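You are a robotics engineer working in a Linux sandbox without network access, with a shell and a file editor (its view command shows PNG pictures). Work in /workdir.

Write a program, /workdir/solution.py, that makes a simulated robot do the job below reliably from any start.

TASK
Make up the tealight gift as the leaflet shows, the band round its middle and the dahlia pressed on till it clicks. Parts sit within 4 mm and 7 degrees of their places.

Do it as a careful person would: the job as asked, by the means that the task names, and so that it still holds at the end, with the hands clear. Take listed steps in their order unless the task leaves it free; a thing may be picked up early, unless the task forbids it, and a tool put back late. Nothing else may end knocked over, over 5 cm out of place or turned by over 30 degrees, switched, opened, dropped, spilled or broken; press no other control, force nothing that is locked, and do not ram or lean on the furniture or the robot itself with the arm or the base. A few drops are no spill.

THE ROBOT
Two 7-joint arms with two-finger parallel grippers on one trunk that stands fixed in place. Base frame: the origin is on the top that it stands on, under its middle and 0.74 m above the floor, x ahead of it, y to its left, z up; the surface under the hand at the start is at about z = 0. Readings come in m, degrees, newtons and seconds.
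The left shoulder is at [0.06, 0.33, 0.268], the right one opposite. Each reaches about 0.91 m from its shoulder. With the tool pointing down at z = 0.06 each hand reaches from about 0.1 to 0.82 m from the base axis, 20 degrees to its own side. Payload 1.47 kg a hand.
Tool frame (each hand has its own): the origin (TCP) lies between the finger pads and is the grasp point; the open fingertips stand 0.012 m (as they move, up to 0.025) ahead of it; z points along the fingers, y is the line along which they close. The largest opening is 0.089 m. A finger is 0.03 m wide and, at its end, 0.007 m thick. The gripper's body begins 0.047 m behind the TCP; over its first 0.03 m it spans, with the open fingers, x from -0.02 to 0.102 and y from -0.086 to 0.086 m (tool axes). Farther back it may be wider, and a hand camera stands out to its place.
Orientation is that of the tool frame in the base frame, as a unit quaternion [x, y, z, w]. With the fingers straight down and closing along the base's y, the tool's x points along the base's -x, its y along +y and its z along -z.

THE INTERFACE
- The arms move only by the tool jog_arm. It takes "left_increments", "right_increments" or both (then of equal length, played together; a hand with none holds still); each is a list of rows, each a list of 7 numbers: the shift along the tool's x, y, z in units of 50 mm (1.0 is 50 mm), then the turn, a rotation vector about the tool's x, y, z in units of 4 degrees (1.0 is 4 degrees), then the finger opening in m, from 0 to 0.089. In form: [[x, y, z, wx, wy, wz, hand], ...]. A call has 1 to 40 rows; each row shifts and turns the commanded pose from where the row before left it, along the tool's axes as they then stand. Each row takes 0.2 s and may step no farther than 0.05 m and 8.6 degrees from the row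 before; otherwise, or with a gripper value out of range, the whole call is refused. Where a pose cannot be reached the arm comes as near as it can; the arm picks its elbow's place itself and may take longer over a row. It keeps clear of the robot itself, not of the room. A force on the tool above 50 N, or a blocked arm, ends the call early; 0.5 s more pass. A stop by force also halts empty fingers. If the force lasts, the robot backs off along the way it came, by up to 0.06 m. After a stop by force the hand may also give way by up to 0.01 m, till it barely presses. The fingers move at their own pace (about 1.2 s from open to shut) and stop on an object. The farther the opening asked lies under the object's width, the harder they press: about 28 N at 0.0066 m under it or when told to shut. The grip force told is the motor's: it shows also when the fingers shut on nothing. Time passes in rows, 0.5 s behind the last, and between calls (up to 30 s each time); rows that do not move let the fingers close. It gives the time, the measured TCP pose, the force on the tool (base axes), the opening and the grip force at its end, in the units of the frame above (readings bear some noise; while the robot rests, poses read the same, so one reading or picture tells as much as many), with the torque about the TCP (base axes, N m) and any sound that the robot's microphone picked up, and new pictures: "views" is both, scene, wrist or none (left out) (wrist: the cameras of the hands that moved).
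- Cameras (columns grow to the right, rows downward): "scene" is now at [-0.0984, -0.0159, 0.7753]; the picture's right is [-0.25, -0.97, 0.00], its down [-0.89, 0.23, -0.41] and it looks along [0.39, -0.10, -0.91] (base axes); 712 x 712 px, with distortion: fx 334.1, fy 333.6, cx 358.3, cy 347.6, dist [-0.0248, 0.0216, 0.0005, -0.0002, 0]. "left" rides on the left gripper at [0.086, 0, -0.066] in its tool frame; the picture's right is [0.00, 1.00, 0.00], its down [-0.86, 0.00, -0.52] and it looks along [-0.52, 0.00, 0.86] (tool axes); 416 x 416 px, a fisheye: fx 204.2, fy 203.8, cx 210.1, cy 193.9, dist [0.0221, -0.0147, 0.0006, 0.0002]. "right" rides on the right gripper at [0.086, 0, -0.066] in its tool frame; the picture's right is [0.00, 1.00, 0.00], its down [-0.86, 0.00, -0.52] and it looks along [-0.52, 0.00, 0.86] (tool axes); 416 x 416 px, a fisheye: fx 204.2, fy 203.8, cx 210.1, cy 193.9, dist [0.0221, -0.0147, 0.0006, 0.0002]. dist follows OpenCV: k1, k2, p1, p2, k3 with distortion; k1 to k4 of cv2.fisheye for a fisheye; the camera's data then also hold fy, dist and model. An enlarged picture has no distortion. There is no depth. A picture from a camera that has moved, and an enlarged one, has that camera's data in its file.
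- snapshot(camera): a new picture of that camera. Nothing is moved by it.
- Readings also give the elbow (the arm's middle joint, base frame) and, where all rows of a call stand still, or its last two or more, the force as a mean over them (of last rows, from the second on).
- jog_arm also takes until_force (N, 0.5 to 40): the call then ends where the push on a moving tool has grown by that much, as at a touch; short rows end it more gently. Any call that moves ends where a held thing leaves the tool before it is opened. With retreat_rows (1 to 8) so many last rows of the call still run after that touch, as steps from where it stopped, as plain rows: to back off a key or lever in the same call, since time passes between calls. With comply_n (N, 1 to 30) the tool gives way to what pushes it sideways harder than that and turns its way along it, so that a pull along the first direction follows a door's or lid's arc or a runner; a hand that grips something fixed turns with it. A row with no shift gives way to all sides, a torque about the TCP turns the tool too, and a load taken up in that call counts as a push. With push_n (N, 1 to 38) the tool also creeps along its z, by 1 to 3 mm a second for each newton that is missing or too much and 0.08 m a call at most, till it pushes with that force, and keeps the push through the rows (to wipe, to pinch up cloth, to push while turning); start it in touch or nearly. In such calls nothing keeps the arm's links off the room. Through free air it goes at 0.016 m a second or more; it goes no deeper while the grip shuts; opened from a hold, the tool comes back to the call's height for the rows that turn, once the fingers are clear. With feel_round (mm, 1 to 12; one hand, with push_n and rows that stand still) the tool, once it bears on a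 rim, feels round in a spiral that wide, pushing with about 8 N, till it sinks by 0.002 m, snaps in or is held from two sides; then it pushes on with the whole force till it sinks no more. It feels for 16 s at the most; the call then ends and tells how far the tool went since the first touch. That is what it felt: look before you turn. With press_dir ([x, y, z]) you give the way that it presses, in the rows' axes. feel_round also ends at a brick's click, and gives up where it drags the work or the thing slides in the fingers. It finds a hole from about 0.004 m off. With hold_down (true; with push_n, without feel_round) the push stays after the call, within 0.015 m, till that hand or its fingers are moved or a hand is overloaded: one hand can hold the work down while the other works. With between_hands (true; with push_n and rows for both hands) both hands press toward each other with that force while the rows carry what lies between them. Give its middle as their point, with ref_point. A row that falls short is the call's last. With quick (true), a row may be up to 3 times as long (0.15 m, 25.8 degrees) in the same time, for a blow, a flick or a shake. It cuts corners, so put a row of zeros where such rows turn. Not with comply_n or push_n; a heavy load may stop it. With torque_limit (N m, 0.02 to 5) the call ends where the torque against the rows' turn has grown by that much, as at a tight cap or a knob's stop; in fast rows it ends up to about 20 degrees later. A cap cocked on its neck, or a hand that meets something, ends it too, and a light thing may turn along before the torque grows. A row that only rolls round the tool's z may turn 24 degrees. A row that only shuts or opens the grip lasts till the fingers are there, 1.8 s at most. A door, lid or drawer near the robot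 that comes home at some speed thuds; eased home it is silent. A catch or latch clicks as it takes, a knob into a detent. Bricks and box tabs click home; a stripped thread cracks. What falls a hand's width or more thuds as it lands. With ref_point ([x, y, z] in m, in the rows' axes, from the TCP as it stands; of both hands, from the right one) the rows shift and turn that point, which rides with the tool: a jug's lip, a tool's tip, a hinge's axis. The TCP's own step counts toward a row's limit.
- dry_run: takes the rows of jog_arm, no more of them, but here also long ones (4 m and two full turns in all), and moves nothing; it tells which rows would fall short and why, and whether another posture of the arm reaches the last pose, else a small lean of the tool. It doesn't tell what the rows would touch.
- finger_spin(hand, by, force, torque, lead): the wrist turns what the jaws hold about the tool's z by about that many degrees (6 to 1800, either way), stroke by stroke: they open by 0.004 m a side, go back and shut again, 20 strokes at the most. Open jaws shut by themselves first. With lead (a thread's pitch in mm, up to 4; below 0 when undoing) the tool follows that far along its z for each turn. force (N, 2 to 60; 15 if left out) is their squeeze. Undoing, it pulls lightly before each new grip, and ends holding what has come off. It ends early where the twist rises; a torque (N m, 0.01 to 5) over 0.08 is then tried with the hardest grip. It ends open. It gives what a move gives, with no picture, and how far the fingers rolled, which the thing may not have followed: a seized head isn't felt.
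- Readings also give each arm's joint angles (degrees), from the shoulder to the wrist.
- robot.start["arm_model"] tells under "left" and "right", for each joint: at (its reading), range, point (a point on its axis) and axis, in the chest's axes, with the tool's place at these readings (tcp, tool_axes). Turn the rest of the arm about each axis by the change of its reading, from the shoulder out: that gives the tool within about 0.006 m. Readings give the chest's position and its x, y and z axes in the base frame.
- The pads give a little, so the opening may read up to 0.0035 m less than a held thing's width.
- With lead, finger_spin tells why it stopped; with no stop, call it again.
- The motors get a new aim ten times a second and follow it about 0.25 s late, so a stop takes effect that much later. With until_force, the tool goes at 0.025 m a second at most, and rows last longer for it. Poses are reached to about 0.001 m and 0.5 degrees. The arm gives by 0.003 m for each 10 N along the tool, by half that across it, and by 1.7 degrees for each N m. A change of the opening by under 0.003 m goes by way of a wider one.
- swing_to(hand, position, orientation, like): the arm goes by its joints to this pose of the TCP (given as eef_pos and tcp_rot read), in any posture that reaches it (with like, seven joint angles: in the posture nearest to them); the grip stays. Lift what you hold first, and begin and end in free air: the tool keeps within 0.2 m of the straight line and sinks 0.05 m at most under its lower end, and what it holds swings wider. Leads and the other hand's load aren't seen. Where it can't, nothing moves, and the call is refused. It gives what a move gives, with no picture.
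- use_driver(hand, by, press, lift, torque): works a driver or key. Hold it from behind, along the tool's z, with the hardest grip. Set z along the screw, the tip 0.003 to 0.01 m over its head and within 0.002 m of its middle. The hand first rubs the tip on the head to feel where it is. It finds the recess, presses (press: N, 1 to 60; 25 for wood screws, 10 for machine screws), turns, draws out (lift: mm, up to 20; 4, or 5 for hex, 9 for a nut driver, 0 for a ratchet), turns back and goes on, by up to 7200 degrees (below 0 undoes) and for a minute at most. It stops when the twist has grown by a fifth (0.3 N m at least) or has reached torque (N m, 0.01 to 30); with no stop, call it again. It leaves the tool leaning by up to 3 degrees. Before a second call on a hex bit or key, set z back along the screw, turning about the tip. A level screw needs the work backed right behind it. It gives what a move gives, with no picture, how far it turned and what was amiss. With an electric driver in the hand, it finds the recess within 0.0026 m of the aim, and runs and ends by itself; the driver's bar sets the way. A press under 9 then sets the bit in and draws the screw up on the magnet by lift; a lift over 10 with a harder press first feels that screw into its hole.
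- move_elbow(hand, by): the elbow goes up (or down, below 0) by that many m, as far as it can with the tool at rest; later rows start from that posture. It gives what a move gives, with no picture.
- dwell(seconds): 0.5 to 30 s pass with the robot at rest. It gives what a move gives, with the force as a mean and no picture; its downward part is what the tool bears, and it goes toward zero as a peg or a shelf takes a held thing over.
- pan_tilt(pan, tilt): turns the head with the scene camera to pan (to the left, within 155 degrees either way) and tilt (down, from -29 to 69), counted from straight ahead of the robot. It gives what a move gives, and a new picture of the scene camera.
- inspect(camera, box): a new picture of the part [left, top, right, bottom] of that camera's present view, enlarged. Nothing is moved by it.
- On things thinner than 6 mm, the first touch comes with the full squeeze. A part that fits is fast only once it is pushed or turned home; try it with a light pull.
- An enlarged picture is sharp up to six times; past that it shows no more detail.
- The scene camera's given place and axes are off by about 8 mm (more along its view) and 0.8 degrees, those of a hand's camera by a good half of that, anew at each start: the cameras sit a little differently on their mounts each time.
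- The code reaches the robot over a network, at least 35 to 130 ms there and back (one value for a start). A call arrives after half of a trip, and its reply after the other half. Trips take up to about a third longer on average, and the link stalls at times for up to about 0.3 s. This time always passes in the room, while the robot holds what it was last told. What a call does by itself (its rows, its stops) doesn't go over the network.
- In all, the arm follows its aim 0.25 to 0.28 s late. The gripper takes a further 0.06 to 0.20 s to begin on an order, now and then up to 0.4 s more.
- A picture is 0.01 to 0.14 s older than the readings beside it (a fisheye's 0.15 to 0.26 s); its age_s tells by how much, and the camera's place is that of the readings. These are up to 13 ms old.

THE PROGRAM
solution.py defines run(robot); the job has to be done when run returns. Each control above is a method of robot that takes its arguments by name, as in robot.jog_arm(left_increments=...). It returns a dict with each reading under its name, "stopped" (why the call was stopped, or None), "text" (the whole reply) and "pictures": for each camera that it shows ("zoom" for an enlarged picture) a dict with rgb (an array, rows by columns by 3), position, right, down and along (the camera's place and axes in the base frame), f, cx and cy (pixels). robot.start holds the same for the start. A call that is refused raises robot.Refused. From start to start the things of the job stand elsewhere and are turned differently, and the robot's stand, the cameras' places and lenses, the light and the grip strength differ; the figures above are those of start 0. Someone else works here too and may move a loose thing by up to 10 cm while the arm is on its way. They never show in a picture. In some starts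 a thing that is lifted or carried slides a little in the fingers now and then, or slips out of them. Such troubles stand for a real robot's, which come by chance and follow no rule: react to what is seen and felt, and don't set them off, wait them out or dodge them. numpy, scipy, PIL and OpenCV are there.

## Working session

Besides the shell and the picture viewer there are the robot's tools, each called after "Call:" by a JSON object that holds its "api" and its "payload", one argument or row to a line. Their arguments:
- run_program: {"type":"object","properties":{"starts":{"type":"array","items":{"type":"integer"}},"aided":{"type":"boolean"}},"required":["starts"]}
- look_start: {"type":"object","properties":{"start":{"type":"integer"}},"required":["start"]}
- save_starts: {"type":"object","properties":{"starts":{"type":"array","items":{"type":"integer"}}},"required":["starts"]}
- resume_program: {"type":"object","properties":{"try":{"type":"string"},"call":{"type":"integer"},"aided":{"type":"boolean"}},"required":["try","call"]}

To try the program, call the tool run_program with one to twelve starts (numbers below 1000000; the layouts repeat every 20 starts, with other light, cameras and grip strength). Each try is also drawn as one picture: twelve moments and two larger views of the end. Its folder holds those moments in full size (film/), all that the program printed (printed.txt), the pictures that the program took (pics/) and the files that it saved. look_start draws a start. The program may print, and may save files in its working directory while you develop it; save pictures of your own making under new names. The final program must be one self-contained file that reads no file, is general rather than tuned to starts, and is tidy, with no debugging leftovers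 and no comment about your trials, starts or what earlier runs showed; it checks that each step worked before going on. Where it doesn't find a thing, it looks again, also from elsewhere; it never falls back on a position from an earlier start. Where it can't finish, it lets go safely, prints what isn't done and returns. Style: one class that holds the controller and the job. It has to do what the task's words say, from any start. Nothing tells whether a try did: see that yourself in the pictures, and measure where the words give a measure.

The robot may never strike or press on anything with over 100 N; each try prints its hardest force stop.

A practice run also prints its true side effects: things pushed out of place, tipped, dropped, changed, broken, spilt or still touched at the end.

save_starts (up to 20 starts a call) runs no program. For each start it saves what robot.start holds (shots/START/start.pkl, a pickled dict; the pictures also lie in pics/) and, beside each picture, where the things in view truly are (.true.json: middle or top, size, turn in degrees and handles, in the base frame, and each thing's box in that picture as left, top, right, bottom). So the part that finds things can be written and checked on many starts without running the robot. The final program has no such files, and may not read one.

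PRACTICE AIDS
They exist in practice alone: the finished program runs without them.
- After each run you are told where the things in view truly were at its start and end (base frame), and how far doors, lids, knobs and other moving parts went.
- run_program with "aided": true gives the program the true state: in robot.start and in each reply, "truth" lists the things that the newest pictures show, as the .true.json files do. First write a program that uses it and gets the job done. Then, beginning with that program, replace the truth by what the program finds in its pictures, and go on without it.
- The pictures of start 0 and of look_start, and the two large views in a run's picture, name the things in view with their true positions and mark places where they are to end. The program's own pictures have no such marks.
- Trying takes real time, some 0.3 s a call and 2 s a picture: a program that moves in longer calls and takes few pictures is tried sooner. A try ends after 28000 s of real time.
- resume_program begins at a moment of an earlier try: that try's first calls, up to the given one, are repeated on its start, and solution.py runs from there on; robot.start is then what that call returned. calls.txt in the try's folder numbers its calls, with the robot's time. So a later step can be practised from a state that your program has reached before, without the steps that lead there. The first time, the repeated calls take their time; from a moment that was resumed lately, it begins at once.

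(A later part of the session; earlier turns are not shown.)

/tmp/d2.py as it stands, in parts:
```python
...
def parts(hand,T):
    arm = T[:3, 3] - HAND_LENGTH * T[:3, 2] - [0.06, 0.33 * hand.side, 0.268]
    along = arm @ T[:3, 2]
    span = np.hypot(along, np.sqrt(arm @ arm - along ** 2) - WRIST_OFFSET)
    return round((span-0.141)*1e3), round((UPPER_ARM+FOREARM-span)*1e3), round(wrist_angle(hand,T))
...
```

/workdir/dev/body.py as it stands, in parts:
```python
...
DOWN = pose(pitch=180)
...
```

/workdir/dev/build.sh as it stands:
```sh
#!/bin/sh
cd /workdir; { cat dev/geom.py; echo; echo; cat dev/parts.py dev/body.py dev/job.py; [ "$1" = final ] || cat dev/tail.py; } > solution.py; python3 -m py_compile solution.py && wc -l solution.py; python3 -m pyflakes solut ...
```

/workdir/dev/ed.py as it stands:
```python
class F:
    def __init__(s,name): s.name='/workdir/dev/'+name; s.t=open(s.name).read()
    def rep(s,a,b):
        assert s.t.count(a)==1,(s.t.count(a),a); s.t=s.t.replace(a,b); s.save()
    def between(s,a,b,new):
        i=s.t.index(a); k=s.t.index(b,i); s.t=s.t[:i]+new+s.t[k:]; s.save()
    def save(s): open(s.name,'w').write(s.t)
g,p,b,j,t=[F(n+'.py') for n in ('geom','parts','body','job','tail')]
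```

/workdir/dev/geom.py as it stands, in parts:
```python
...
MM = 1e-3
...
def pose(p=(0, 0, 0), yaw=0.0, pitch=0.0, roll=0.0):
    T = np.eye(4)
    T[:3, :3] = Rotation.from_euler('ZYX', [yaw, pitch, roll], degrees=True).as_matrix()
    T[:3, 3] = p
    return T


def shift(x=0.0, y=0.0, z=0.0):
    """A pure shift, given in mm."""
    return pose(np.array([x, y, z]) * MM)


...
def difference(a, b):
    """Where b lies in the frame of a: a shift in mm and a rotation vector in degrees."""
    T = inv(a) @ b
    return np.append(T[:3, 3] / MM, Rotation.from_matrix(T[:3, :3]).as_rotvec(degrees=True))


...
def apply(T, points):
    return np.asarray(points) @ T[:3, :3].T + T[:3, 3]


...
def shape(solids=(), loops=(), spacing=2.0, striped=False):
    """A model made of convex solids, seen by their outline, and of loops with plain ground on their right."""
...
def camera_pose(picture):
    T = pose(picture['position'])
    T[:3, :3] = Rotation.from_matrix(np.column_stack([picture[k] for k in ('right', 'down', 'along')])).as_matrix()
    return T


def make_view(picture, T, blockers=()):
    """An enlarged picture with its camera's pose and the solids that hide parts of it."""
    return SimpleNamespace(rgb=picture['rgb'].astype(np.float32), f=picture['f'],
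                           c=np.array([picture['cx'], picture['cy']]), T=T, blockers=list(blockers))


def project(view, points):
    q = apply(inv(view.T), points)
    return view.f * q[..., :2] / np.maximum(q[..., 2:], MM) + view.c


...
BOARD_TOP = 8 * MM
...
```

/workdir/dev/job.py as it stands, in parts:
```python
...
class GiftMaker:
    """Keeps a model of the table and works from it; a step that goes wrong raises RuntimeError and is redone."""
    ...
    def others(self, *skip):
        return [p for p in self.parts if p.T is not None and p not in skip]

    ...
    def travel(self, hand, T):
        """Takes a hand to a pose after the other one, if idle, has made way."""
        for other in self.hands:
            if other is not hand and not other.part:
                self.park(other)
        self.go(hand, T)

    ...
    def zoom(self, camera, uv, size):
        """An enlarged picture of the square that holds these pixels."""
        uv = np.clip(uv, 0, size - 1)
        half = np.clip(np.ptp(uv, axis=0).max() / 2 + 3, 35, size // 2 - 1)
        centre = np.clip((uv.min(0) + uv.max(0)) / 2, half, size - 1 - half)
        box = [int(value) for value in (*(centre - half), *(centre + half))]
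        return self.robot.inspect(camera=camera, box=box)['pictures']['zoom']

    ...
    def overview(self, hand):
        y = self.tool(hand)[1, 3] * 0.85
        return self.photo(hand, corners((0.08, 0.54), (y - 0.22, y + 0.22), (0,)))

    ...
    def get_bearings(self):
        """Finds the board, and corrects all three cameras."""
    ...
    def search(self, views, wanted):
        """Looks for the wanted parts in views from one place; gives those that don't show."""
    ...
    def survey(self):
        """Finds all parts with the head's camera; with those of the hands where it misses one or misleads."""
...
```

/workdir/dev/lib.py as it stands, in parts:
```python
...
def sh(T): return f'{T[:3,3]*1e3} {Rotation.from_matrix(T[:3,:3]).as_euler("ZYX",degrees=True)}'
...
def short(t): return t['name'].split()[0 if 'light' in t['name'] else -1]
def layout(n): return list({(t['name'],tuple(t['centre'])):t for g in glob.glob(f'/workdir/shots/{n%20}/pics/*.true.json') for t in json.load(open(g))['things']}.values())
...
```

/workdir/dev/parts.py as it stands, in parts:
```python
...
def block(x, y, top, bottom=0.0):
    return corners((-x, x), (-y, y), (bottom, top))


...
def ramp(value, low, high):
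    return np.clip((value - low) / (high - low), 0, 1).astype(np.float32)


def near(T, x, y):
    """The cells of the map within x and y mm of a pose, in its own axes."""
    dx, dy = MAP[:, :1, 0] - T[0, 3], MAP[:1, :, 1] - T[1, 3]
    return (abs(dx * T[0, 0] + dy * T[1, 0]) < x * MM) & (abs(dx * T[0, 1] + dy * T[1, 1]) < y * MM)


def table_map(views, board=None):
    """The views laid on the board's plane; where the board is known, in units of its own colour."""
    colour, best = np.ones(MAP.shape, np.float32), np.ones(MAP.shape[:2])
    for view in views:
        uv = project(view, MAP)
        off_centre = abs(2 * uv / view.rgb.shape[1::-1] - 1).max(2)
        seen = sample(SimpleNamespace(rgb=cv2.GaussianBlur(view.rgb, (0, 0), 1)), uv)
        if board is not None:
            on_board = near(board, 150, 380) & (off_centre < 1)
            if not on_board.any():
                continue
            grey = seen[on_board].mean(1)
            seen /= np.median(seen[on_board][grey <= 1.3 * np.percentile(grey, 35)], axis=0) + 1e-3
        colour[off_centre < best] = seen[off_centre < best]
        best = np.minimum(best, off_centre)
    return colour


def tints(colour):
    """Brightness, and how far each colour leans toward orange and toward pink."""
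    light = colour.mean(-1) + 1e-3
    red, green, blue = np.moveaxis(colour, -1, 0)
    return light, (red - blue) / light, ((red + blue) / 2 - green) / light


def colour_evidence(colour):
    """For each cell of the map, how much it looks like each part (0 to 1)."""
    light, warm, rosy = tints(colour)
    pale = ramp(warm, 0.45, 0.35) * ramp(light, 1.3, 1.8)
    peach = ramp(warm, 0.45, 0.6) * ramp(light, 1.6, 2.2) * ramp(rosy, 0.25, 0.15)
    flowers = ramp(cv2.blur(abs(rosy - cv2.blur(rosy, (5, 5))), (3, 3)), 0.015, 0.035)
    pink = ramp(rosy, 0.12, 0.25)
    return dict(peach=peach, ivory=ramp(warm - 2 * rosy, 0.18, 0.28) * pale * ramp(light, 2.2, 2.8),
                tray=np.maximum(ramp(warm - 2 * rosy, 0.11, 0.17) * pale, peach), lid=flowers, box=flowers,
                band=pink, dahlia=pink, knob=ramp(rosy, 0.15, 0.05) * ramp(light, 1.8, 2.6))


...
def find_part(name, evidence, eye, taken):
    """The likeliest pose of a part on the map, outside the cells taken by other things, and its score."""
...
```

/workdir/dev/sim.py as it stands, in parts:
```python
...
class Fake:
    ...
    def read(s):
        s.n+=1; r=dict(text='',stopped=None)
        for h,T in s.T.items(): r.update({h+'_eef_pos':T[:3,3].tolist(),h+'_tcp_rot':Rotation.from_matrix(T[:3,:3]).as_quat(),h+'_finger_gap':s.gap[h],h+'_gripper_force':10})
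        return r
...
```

```bash
cd /workdir; cat dev/tail.py | cut -c1-220 | sed -n 44,80p; cat > dev/x_look.py <<'EOF'


def run(robot):
    global G
    G = GiftMaker(robot); G.n = 0
    G.get_bearings(); G.survey()
    scene = {id(p): p.T for p in G.parts}
    for part in G.parts:
        hand, y = G.hands[int(part.T[1, 3] < 0)], part.T[1, 3]
        G.travel(hand, pose((0.33, np.clip(y, -0.43, 0.43), 0.36), 180) @ DOWN)
        m = G.search([G.overview(hand)], [part])
        print(part.name, (scene[id(part)][:2, 3] * 1e3).round(), 'MISSING' if m else difference(scene[id(part)], part.T)[[0, 1, 5]].round())
    for hand in G.hands:
        G.travel(hand, pose((0.33, 0.43 * hand.side, 0.36), 180) @ DOWN)
        for p in G.parts: p.T = None
        G.search([G.overview(hand)], list(G.parts))
        print(hand.name, [(p.name, (p.T[:2, 3] * 1e3).round().tolist()) for p in G.others()])
EOF
sed -n 1,30p dev/tail.py | cut -c1-200
```

```text
    r = _fit(views, model, T, *a, **k)
    if G.inside == 'check_grip':
        name = [n for n in KINDS if KINDS[n].outline is model][0]
        say('  grip', name, difference(T, r[0]), round(float(r[1]), 2)); keep('grip', views, name, r[0], r[1]); LOG[-1].update(T0=T)
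    if model is BOARD: say('board', sh(r[0]), round(float(r[1]), 2)); keep('board', views, 'board', r[0], r[1])
    return r
class Dev(GiftMaker):
    n = 0; inside = None; truth = None
def spy(name, text=None):
    f = getattr(GiftMaker, name)
    def g(self, *a, **k):
        old, self.inside, t = self.inside, name, time.process_time()
        try: r = f(self, *a, **k)
        except RuntimeError as e:
            if not getattr(e, 'said', 0): say('TROUBLE in', name, e); e.said = 1
            raise
        finally: self.inside = old
        if text:
            m = text(r, time.process_time() - t, *a, **k)
            if m: say(m)
        return r
    setattr(Dev, name, g)
def tplan(r, t, part, goals=(), **k):
    return f' plan {part.name} {len(goals)} {t:.1f}s ' + (f'{r.hand.name[0]} c{r.cost:.0f} o{r.opening:.0f} lean{tilt(r.grasp@DOWN):.0f} off{r.grasp[0,3]*1e3:.0f} j7 {wrist_angle(r.hand, r.start@r.grasp):.0f}' + (f' -> {
for n in ('look_again', 'check_grip', 'locate', 'assemble', 'carry', 'go', 'order', 'move_together', 'thread', 'centre_band', 'confirm', 'set_aside', 'hold', 'fetch'): spy(n)
spy('plan', tplan)
spy('grasp', lambda r, t, plan, *a: f' held {plan.part.name} gap {G.finger_gap(plan.hand):.1f} {G.reading[plan.hand.name+"_gripper_force"]}N')
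spy('lower', lambda r, t, hand, goal, *a: f' lowered {r} {difference(goal, hand.part.T)} z{G.tool(hand)[2, 3] * 1e3:.1f}')
spy('next_step', lambda r, t: f'STEP {r and r[0]}')
spy('choose_bench', lambda r, t: f'bench {sh(G.bench)}')
spy('search', lambda r, t, views, wanted: keep('search', views, 'board', G.board, 0) or f'missing {[p.name for p in r]} {t:.1f}s')
def run(robot):
    global G
    G = Dev(Proxy(robot))
    try: G.make_gift()
    except Exception: traceback.print_exc(file=OUT); raise
    finally: pickle.dump(LOG, open('log.pkl', 'wb')); OUT.close()


# ================================================================ development only
import pickle, time, traceback
np.set_printoptions(precision=1, suppress=True, linewidth=200)
LOG = []; OUT = open('log.txt', 'w'); TR = open('trace.txt', 'w'); G = None
def say(*a): print(f'[{G.n} {G.reading["t"]:.0f}s]', *a, file=OUT, flush=True)
def sh(T): return f'{T[:3,3]*1e3} y{heading(T):.1f} t{tilt(T):.1f}'
class Proxy:
    def __init__(s, r): s.r = r; s.start = r.start; s.Refused = r.Refused
    def __getattr__(s, name):
        def call(**k):
            r = getattr(s.r, name)(**k); G.n += 1
            if r.get('truth'): G.truth = r['truth']
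            if name in ('jog_arm', 'swing_to', 'dwell'):
                for h in ('left', 'right'):
                    if h + '_increments' in k or k.get('hand') == h:
                        print(G.n, name, h[0], len(k.get(h + '_increments', [])), np.array(r[h + '_eef_pos']) * 1e3, Rotation.from_matrix(Rotation.from_quat(r[h + '_tcp_rot']).as_matrix() @ DOWN[:3, :
                extra = [l[:170] for l in r['text'].split('\n') if not l.startswith(('left_', 'right_', 't:', 'chest', 'head')) and 'joints allow' not in l and 'as was asked' not in l]
                F = max(np.linalg.norm(r[h + '_ft_force']) for h in ('left', 'right'))
                if extra or F > 9: say('   !', name, extra, round(F, 1), [np.round(r[h + '_joint angles']).astype(int) for h in ('left', 'right')])
            return r
        return call
_measure, _fit, _find_part, _mount_error = measure, fit, find_part, mount_error
def keep(tag, views, model, T, q):
    LOG.append(dict(tag=tag, n=G.n, views=[SimpleNamespace(**{**vars(v), 'rgb': cv2.imencode('.webp', v.rgb.astype(np.uint8), [cv2.IMWRITE_WEBP_QUALITY, 97])[1]}) for v in views], model=model, T=T, q=
def mount_error(p):
    r = _mount_error(p); say('mount', len(p), difference(np.eye(4), r[0]), abs(r[1]).max(1).round(2).tolist()); return r
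def find_part(name, *a):
    r = _find_part(name, *a); say('  found', name, sh(r[0]), round(float(r[1]), 2)); return r
```

```bash
cd /workdir; dev/build.sh final; cat dev/x_look.py >> solution.py; python3 -m py_compile solution.py
```

```text
1549 solution.py
```

Call:
{"api": "run_program", "payload": {
  "starts": [2,11,17]
}}

```text
start 2: the program ran to its end; ended at 105 s after 84 calls; force stops 0; side effects: none; picture: runs/044_start2/film.png
truly, at the start (base frame, m): slim card tray middle [0.193, -0.016, 0.018], turned -59.0 degrees; peach tealight middle [0.454, 0.141, 0.017], turned 72.0 degrees; ivory tealight middle [0.458, 0.065, 0.017], turned 171.0 degrees; ivory tealight middle [0.399, -0.154, 0.017], turned 165.0 degrees; peach tealight middle [0.244, 0.169, 0.017], turned -100.0 degrees; slim flowered lid middle [0.42, -0.332, 0.016], turned -46.0 degrees; ribbon band middle [0.303, -0.225, 0.023], turned -147.0 degrees; paper dahlia middle [0.224, -0.272, 0.016], turned 132.0 degrees; leaflet middle [0.634, -0.1, 0.133], turned -90.0 degrees; black project board middle [0.355, -0.086, 0.004], turned -90.0 degrees
truly, at the end (base frame, m): slim card tray middle [0.193, -0.016, 0.018], turned -59.0 degrees; peach tealight middle [0.454, 0.141, 0.017], turned 72.0 degrees; ivory tealight middle [0.458, 0.065, 0.017], turned 171.0 degrees; ivory tealight middle [0.399, -0.154, 0.017], turned 165.0 degrees; peach tealight middle [0.244, 0.169, 0.017], turned -100.0 degrees; slim flowered lid middle [0.42, -0.332, 0.016], turned -46.0 degrees; ribbon band middle [0.303, -0.225, 0.023], turned -147.0 degrees; paper dahlia middle [0.224, -0.272, 0.016], turned 132.0 degrees
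lid [ 422. -332.] MISSING
tray [196. -14.] [ 0.  0. -4.]
dahlia [ 226. -274.] [-4. -2.  0.]
band [ 306. -224.] [-3.  2.  8.]
peach [246. 170.] [-2.  0.  0.]
peach [454. 140.] [-2.  0.  0.]
ivory [458.  64.] [-2.  0.  0.]
ivory [ 400. -154.] [-2.  0.  0.]
left [('tray', [190.0, 2.0]), ('peach', [452.0, 142.0]), ('peach', [244.0, 170.0])]
right [('tray', [194.0, -18.0]), ('dahlia', [222.0, -276.0]), ('band', [302.0, -226.0]), ('ivory', [398.0, -154.0])]

start 11: the program ran to its end; ended at 105 s after 83 calls; force stops 0; side effects: none; picture: runs/044_start11/film.png
truly, at the start (base frame, m): slim card tray middle [0.204, 0.055, 0.018], turned 89.0 degrees; peach tealight middle [0.361, 0.138, 0.017], turned -81.0 degrees; ivory tealight middle [0.372, 0.202, 0.017], turned -116.0 degrees; ivory tealight middle [0.319, 0.3, 0.017], turned 133.0 degrees; peach tealight middle [0.196, 0.307, 0.017], turned 101.0 degrees; slim flowered lid middle [0.117, 0.02, 0.014], turned 101.0 degrees; ribbon band middle [0.236, -0.192, 0.023], turned 99.0 degrees; paper dahlia middle [0.4, -0.169, 0.016], turned -42.0 degrees; leaflet middle [0.584, -0.063, 0.133], turned -91.0 degrees; black project board middle [0.291, -0.034, 0.004], turned -91.0 degrees
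truly, at the end (base frame, m): slim card tray middle [0.204, 0.055, 0.018], turned 89.0 degrees; peach tealight middle [0.361, 0.138, 0.017], turned -81.0 degrees; ivory tealight middle [0.372, 0.202, 0.017], turned -116.0 degrees; ivory tealight middle [0.319, 0.3, 0.017], turned 133.0 degrees; peach tealight middle [0.196, 0.307, 0.017], turned 101.0 degrees; slim flowered lid middle [0.117, 0.02, 0.014], turned 101.0 degrees; ribbon band middle [0.236, -0.192, 0.023], turned 99.0 degrees; paper dahlia middle [0.4, -0.169, 0.016], turned -42.0 degrees
lid [118.  22.] MISSING
tray [208.  54.] [2. 4. 0.]
dahlia [ 402. -170.] [-2. -2.  0.]
band [ 240. -192.] [1. 4. 2.]
peach [362. 138.] [-2.  0.  0.]
peach [198. 308.] [-2. -2.  0.]
ivory [374. 200.] [-2.  0.  0.]
ivory [320. 298.] [-2.  2.  0.]
left [('tray', [204.0, 54.0]), ('peach', [196.0, 306.0]), ('peach', [360.0, 138.0]), ('ivory', [370.0, 202.0]), ('ivory', [318.0, 300.0])]
right [('tray', [204.0, 22.0]), ('dahlia', [400.0, -172.0]), ('band', [236.0, -194.0])]

start 17: the program ran to its end; ended at 109 s after 84 calls; force stops 0; side effects: none; picture: runs/044_start17/film.png
truly, at the start (base frame, m): slim card tray middle [0.24, -0.198, 0.018], turned -113.0 degrees; peach tealight middle [0.385, 0.34, 0.017], turned 167.0 degrees; ivory tealight middle [0.207, -0.02, 0.017], turned -22.0 degrees; ivory tealight middle [0.318, 0.085, 0.017], turned 113.0 degrees; peach tealight middle [0.473, 0.135, 0.017], turned -52.0 degrees; slim flowered lid middle [0.452, -0.031, 0.016], turned 127.0 degrees; ribbon band middle [0.168, 0.089, 0.013], turned 165.0 degrees; paper dahlia middle [0.351, -0.217, 0.016], turned 16.0 degrees; leaflet middle [0.634, 0.0, 0.133], turned -90.0 degrees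; black project board middle [0.361, 0.0, 0.004], turned -90.0 degrees
truly, at the end (base frame, m): slim card tray middle [0.24, -0.198, 0.018], turned -113.0 degrees; peach tealight middle [0.385, 0.34, 0.017], turned 167.0 degrees; ivory tealight middle [0.207, -0.02, 0.017], turned -22.0 degrees; ivory tealight middle [0.318, 0.085, 0.017], turned 113.0 degrees; peach tealight middle [0.473, 0.135, 0.017], turned -52.0 degrees; slim flowered lid middle [0.452, -0.031, 0.016], turned 127.0 degrees; ribbon band middle [0.168, 0.089, 0.013], turned 165.0 degrees; paper dahlia middle [0.351, -0.217, 0.016], turned 16.0 degrees
lid [450. -30.] MISSING
tray [ 242. -198.] [-1.  2. -2.]
dahlia [ 354. -218.] [-2. -2.  0.]
band [170.  88.] [-4. -1.  6.]
peach [474. 134.] [-2.  0.  0.]
peach [386. 340.] [-2.  0.  0.]
ivory [208. -20.] [-2.  0.  0.]
ivory [320.  84.] [-2.  0.  0.]
left [('band', [174.0, 96.0]), ('peach', [384.0, 340.0]), ('peach', [472.0, 136.0]), ('ivory', [206.0, -18.0]), ('ivory', [316.0, 86.0])]
right [('tray', [240.0, -198.0]), ('dahlia', [350.0, -220.0]), ('band', [178.0, 72.0]), ('ivory', [206.0, -20.0])]
```

```bash
cd /workdir; dev/build.sh; ls runs/044_start2/pics | tr '\n' ' '; cat dev/lib.py | cut -c1-200; cat runs/044_start2/pics/$(ls runs/044_start2/pics | grep zoom.json | tail -1) | tr -d ' \n' | cut -c1-600
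```

```text
1629 solution.py
000_left.json 000_left.png 000_right.json 000_right.png 000_scene.json 000_scene.png 004_scene.json 004_scene.png 005_zoom.json 005_zoom.png 006_zoom.json 006_zoom.png 007_zoom.json 007_zoom.png 012_zoom.json 012_zoom.png 015_zoom.json 015_zoom.png 019_zoom.json 019_zoom.png 023_zoom.json 023_zoom.png 026_zoom.json 026_zoom.png 031_zoom.json 031_zoom.png 036_zoom.json 036_zoom.png 040_zoom.json 040_zoom.png 043_zoom.json 043_zoom.png 047_zoom.json 047_zoom.png 050_zoom.json 050_zoom.png 055_zoom.json 055_zoom.png 056_scene.json 056_scene.png 057_zoom.json 057_zoom.png 058_zoom.json 058_zoom.png 059_zoom.json 059_zoom.png 062_zoom.json 062_zoom.png 066_zoom.json 066_zoom.png 069_zoom.json 069_zoom.png 073_zoom.json 073_zoom.png 078_zoom.json 078_zoom.png 081_zoom.json 081_zoom.png 085_zoom.json 085_zoom.png 090_zoom.json 090_zoom.png 094_zoom.json 094_zoom.png 099_zoom.json 099_zoom.png import pickle,sys,glob,json,time
from PIL import Image
exec(open('/workdir/dev/geom.py').read()); exec(open('/workdir/dev/parts.py').read())
np.set_printoptions(precision=2,suppress=True,linewidth=170)
def sh(T): return f'{T[:3,3]*1e3} {Rotation.from_matrix(T[:3,:3]).as_euler("ZYX",degrees=True)}'
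def wview(l): return SimpleNamespace(rgb=l['rgb'].astype(np.float32),f=l['f'],c=l['c'],T=l['T'],blockers=l['blockers'])
def draw(view,model,T,k=1):
    im=cv2.resize(view.rgb.astype(np.uint8),None,fx=k,fy=k,interpolation=cv2.INTER_CUBIC)
    P,uv,o=outline(view,model,T)
    for a in uv: cv2.circle(im,tuple(np.rint(((a+.5)*k-.5)*16).astype(int)),16,(0,255,0),-1,cv2.LINE_AA,4)
    return im
def montage(ims,cols,size,out='/workdir/pics/m.png'):
    ims=[cv2.resize(np.asarray(i,np.uint8),(size,size),interpolation=cv2.INTER_AREA) for i in ims]; ims+=[ims[0]*0]*(-len(ims)%cols)
    Image.fromarray(np.vstack([np.hstack(ims[i:i+cols]) for i in range(0,len(ims),cols)])).save(out)
def short(t): return t['name'].split()[0 if 'light' in t['name'] else -1]
def layout(n): return list({(t['name'],tuple(t['centre'])):t for g in glob.glob(f'/workdir/shots/{n%20}/pics/*.true.json') for t in json.load(open(g))['things']}.values())
def unpack(v): return SimpleNamespace(**{**vars(v),'rgb':cv2.imdecode(v.rgb,1).astype(np.float32)})
def logs(pat,tag=None,model=None):
    for f in sorted(glob.glob(f'/workdir/runs/{pat}/log.pkl')):
        for l in pickle.load(open(f,'rb')):
            if tag in (None,l['tag']) and model in (None,l['model']): yield dict(l,run=f.split('/')[3],views=[unpack(v) for v in l['views']])
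{"position":[0.4159,-0.4316,0.426],"right":[0.0011,-1.0,-0.0022],"down":[-0.8555,-0.0021,0.518],"along":[-0.518,0.0014,-0.8555],"f":250.5,"cx":274.1,"cy":362.4,"age_s":0.232}
```

```bash
cd /workdir; cat > dev/t_flow.py <<'EOF'
exec(open('/workdir/dev/lib.py').read())
def load(f):
    d=json.load(open(f)); d['rgb']=np.array(Image.open(f[:-4]+'png').convert('RGB')); return make_view(d,camera_pose(d))
ims=[]
for n in (2,11,17):
    B=[t for t in layout(n) if short(t)=='board'][0]; board=pose((*B['centre'][:2],BOARD_TOP),B['yaw']+90)
    lid=[t for t in layout(n) if short(t)=='lid'][0]
    fs=sorted(glob.glob(f'/workdir/runs/044_start{n}/pics/*zoom.json'))
    k=max(i for i,f in enumerate(fs) if json.load(open(f))['position'][2]>0.7)
    sc=[load(f) for f in fs[k-2:k+1]]
    for name,V in (('scene',sc),('park l',[load(fs[8])]),('park r',[load(fs[14])]),('look',[load(fs[k+1])])):
        c=table_map(V,board); e=colour_evidence(c); T,s=find_part('lid',e,V[0].T[:3,3],near(board@shift(x=480),300,270))
        m=near(pose(lid['centre'],lid['yaw']),70,18); l,w,r=tints(c)
        print(n,name,V[0].T[:3,3].round(2),round(V[0].f),sh(T),round(s,2),'ev',e['lid'][m].mean().round(2),'raw',np.median(cv2.blur(abs(r-cv2.blur(r,(5,5))),(3,3))[m]).round(3))
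        if name in('scene','look'): ims+=[np.clip(c[::-1,::-1]*50,0,255),np.dstack([e['lid'][::-1,::-1]*255]*3)]
Image.fromarray(np.vstack([np.hstack(ims[i:i+2]) for i in range(0,8,2)]).astype(np.uint8)).save('/workdir/pics/m.png')
EOF
python3 dev/t_flow.py
```

```text
2 scene [-0.09  0.    0.78] 1081 [ 396. -336.    8.] [132.   0.   0.] 0.61 ev 0.63 raw 0.032
2 park l [0.39 0.43 0.52] 304 [454.  80.   8.] [90.  0.  0.] 0.06 ev 0.0 raw 0.0
2 park r [ 0.39 -0.43  0.52] 299 [ 416. -340.    8.] [130.   0.   0.] 0.32 ev 0.5 raw 0.025
2 look [ 0.42 -0.33  0.43] 252 [ 418. -338.    8.] [130.   0.   0.] 0.34 ev 0.5 raw 0.025
11 scene [-0.09 -0.    0.78] 1089 [98. 16.  8.] [100.   0.   0.] 0.59 ev 0.51 raw 0.025
11 park l [0.39 0.43 0.52] 304 [114.  28.   8.] [100.   0.   0.] 0.15 ev 0.14 raw 0.014
11 park r [ 0.39 -0.43  0.52] 302 [ 206. -180.    8.] [4. 0. 0.] 0.23 ev 0.18 raw 0.014
11 look [0.42 0.02 0.43] 258 [ 208. -196.    8.] [18.  0.  0.] 0.31 ev 0.1 raw 0.012
17 scene [-0.09 -0.    0.78] 1083 [460. -34.   8.] [126.   0.   0.] 0.54 ev 0.75 raw 0.036
17 park l [0.39 0.43 0.52] 304 [154.  38.   8.] [76.  0.  0.] 0.2 ev 0.0 raw 0.0
17 park r [ 0.39 -0.43  0.52] 302 [ 526. -124.    8.] [140.   0.   0.] 0.14 ev 0.06 raw 0.0
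17 look [ 0.42 -0.03  0.43] 257 [450. -26.   8.] [124.   0.   0.] 0.42 ev 0.61 raw 0.029
```

View /workdir/pics/m.png

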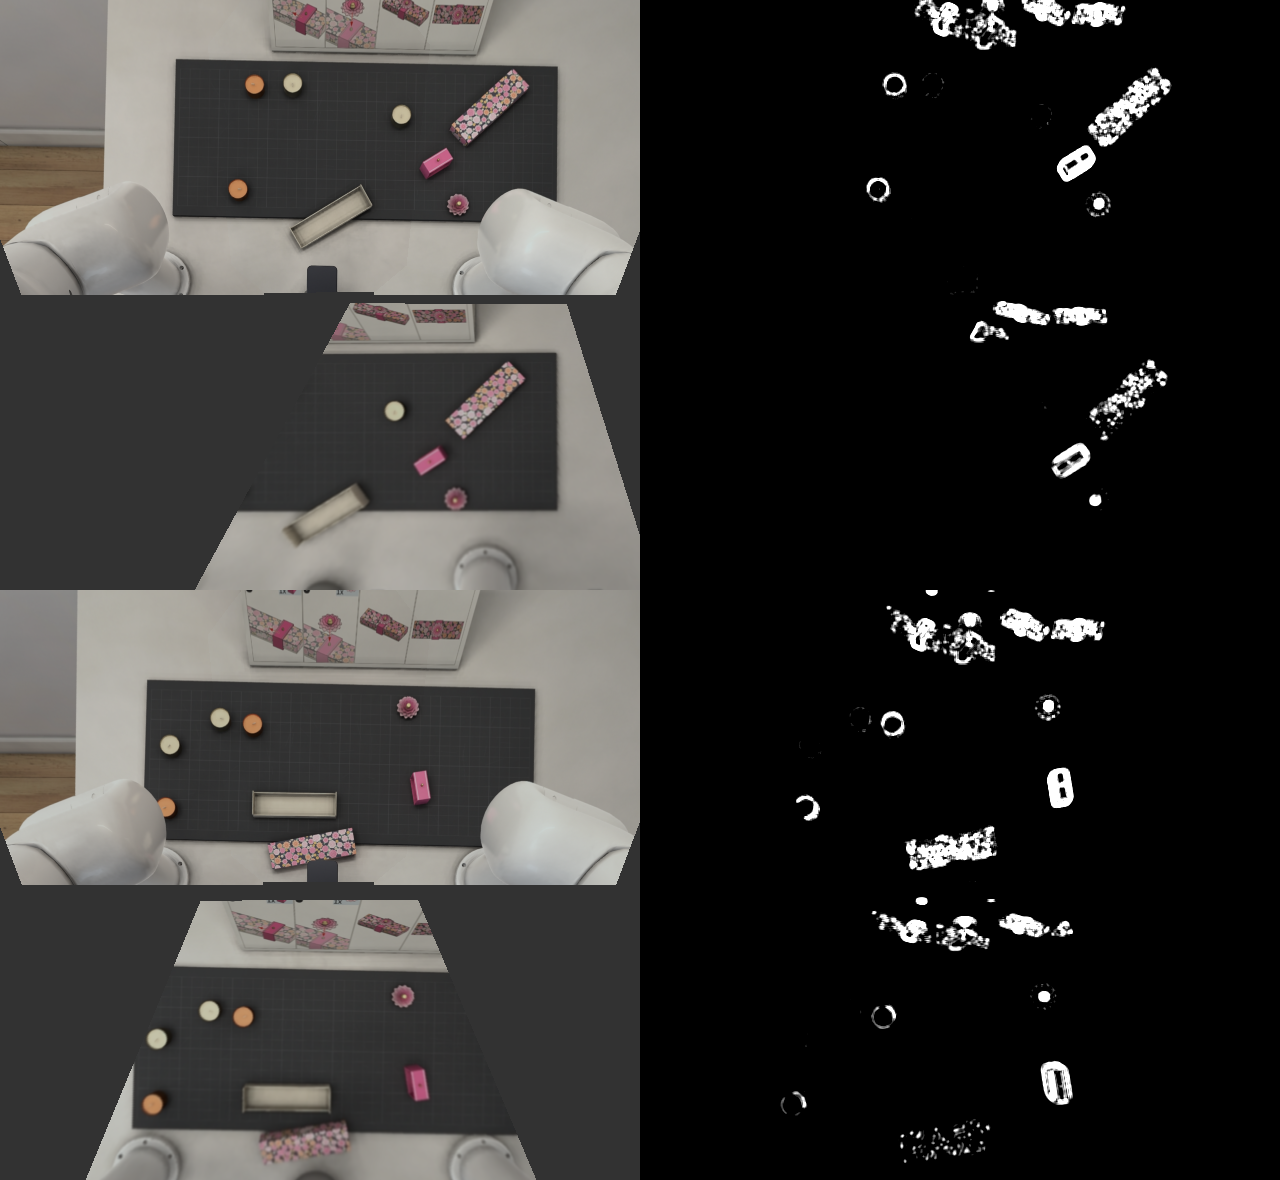

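```bash
cd /workdir; cat > dev/t_flow2.py <<'EOF'
exec(open('/workdir/dev/lib.py').read())
import os
def load(f):
    d=json.load(open(f)); d['rgb']=np.array(Image.open(f[:-4]+'png').convert('RGB')); return make_view(d,camera_pose(d))
src=open('/workdir/dev/parts.py').read(); a=src.index('def table_map'); b=src.index('def tints')
exec(src[a:b].replace('def table_map','def table_map2').replace('(0, 0), 1)','(0, 0), view.f / 1000)'))
if not os.path.exists('/tmp/flow.pkl'):
    D=[]
    for r in sorted(glob.glob('/workdir/runs/040_*')+glob.glob('/workdir/runs/041_*')+glob.glob('/workdir/runs/044_*')):
        n=int(r.split('start')[1]); Bd=[t for t in layout(n) if short(t)=='board'][0]; board=pose((*Bd['centre'][:2],BOARD_TOP),Bd['yaw']+90)
        lid=[t for t in layout(n) if short(t)=='lid'][0]
        fs=sorted(glob.glob(r+'/pics/*zoom.json'))[:24]; P=[json.load(open(f))['position'] for f in fs]
        sets=[('scene',fs[:3])]+[('park',[f]) for f,q in zip(fs,P) if 0.5<q[2]<0.55][:2]
        if '044' in r: sets.append(('look',[fs[18]]))
        for name,F in sets:
            V=[load(f) for f in F]; uv=project(V[0],apply(pose(lid['centre'],lid['yaw']),block(84,25,0)*MM)); ins=((uv>0)&(uv<V[0].rgb.shape[1::-1])).all(1).mean()
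            D.append((n,name,1 if name=='scene' else ins,table_map2(V,board).astype(np.float16),V[0].T[:3,3],board,lid))
    pickle.dump(D,open('/tmp/flow.pkl','wb'))
D=pickle.load(open('/tmp/flow.pkl','rb'))
def e0(c):
    l,w,r=tints(c); return ramp(cv2.blur(abs(r-cv2.blur(r,(5,5))),(3,3)),0.015,0.035)
def e1(c,lo=0.012,hi=0.025):
    l,w,r=tints(c); return ramp(cv2.medianBlur(cv2.blur(abs(r-cv2.blur(r,(5,5))),(3,3)),5),lo,hi)
def e2(c,lo=0.012,hi=0.022):
    l,w,r=tints(c); plain=cv2.dilate(cv2.erode(np.maximum(ramp(r,0.15,0.25),ramp(w,0.45,0.6)),np.ones((7,7))),np.ones((15,15)))
    return ramp(cv2.blur(abs(r-cv2.blur(r,(5,5))),(5,5)),lo,hi)*(1-plain)
for f in (e0,e1,e2):
    R={}
    for n,name,ins,c,eye,board,lid in D:
        if 0<ins<1: continue
        e=f(c.astype(np.float32)); taken=near(board@shift(x=480),300,270)
        T,s=find_part('lid',dict(lid=e),eye,taken); d=np.linalg.norm(T[:2,3]-lid['centre'][:2])*1e3
        R.setdefault(name+(' in' if ins else ' out'),[]).append(s if d<35 or not ins else -s)
        if name=='scene':
            T,s=find_part('lid',dict(lid=e*~near(T,100,45)),eye,taken); R.setdefault('scene rest',[]).append(s)
    print(f.__name__)
    for k,v in R.items(): v=np.sort(v); print('  ',k,len(v),v[:4].round(2),v[-3:].round(2))
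EOF
timeout 570 python3 dev/t_flow2.py
```

```text
e0
   scene in 27 [0.48 0.48 0.49 0.51] [0.59 0.61 0.61]
   scene rest 27 [0.26 0.28 0.28 0.28] [0.34 0.36 0.36]
   park out 19 [0.04 0.08 0.1  0.1 ] [0.29 0.29 0.29]
   park in 11 [-0.41 -0.36  0.32  0.37] [0.45 0.45 0.45]
   look in 3 [-0.35  0.44  0.55] [-0.35  0.44  0.55]
e1
   scene in 27 [0.62 0.64 0.66 0.67] [0.76 0.76 0.78]
   scene rest 27 [0.3  0.3  0.31 0.31] [0.39 0.39 0.42]
   park out 19 [0.07 0.11 0.14 0.14] [0.32 0.32 0.33]
   park in 11 [0.51 0.51 0.52 0.52] [0.59 0.64 0.66]
   look in 3 [0.57 0.63 0.66] [0.57 0.63 0.66]
e2
   scene in 27 [0.62 0.62 0.63 0.64] [0.75 0.76 0.77]
   scene rest 27 [0.11 0.13 0.13 0.14] [0.31 0.33 0.33]
   park out 19 [0.   0.01 0.02 0.02] [0.14 0.14 0.16]
   park in 11 [0.49 0.51 0.53 0.54] [0.6  0.67 0.68]
   look in 3 [0.53 0.54 0.68] [0.53 0.54 0.68]
```

```bash
cd /workdir; cp dev/parts.py /tmp/parts_before.py; cat > /tmp/e.py <<'EOF'
exec(open('/workdir/dev/ed.py').read())
p.rep("cv2.GaussianBlur(view.rgb, (0, 0), 1)), uv)", "cv2.GaussianBlur(view.rgb, (0, 0), view.f / 1000)), uv)")
p.rep("""    flowers = ramp(cv2.blur(abs(rosy - cv2.blur(rosy, (5, 5))), (3, 3)), 0.015, 0.035)
    pink = ramp(rosy, 0.12, 0.25)
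""", """    pink = ramp(rosy, 0.12, 0.25)
    one_colour = cv2.erode(np.maximum(ramp(rosy, 0.15, 0.25), ramp(warm, 0.45, 0.6)), np.ones((7, 7)))
    flowers = ramp(cv2.blur(abs(rosy - cv2.blur(rosy, (5, 5))), (5, 5)), 0.012, 0.022)
    flowers *= 1 - cv2.dilate(one_colour, np.ones((15, 15)))
""")
EOF
python3 /tmp/e.py; dev/build.sh; cat > dev/t_flow3.py <<'EOF'
exec(open('/workdir/dev/lib.py').read())
old={}; exec(open('/workdir/dev/geom.py').read()+open('/tmp/parts_before.py').read(),old)
def load(f):
    d=json.load(open(f)); d['rgb']=np.array(Image.open(f[:-4]+'png').convert('RGB')); return make_view(d,camera_pose(d))
for r in sorted(glob.glob('/workdir/runs/04[0-3]_*')):
    n=int(r.split('start')[1]); Bd=[t for t in layout(n) if short(t)=='board'][0]; board=pose((*Bd['centre'][:2],BOARD_TOP),Bd['yaw']+90)
    fs=[f for f in sorted(glob.glob(r+'/pics/*zoom.json')) if json.load(open(f))['position'][2]>0.7]
    for k in range(6,min(len(fs),15),3):
        if int(fs[k].split('/')[-1][:3])<240: continue
        V=[load(f) for f in fs[k:k+3]]; taken=near(board@shift(x=480),300,270); o=[]
        for m in (old,globals()):
            T,s=m['find_part']('box',m['colour_evidence'](m['table_map'](V,board)),V[0].T[:3,3],taken); o.append((T,s))
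        print(r[-12:],fs[k].split('/')[-1][:3],round(o[0][1],2),round(o[1][1],2),difference(o[0][0],o[1][0])[[0,1,5]].round())
EOF
timeout 570 python3 dev/t_flow3.py
```

```text
1631 solution.py
040_start104 385 0.56 0.57 [0. 0. 0.]
040_start106 256 0.59 0.69 [ 2.  2. -0.]
040_start106 319 0.62 0.73 [0. 0. 2.]
040_start110 384 0.43 0.49 [ 2. -2.  2.]
040_start111 254 0.52 0.63 [ 0. -0.  0.]
041_start112 341 0.59 0.73 [ 2. -0. -0.]
041_start113 322 0.63 0.72 [-2.  0.  0.]
041_start113 389 0.57 0.69 [-0.  2.  2.]
041_start117 297 0.62 0.76 [ 3.  0. -0.]
041_start118 274 0.63 0.71 [-2.  0. -2.]
041_start118 295 0.63 0.7 [-2.  0. -2.]
042_start170 353 0.65 0.75 [0. 0. 0.]
042_start170 473 0.5 0.54 [0. 0. 0.]
043_start162 314 0.56 0.69 [-2.  0.  2.]
043_start171 391 0.61 0.74 [-0.  0.  0.]
043_start172 359 0.53 0.63 [0. 0. 0.]
043_start173 338 0.57 0.68 [-2.  2. -0.]
043_start177 401 0.54 0.69 [-2.  0.  0.]
043_start177 426 0.55 0.69 [-2.  0.  0.]
043_start177 442 0.55 0.69 [-2.  0.  0.]
043_start188 274 0.48 0.65 [-2.  2.  2.]
043_start188 329 0.52 0.65 [2. 0. 0.]
043_start189 241 0.61 0.73 [ 3. -1. -2.]
```

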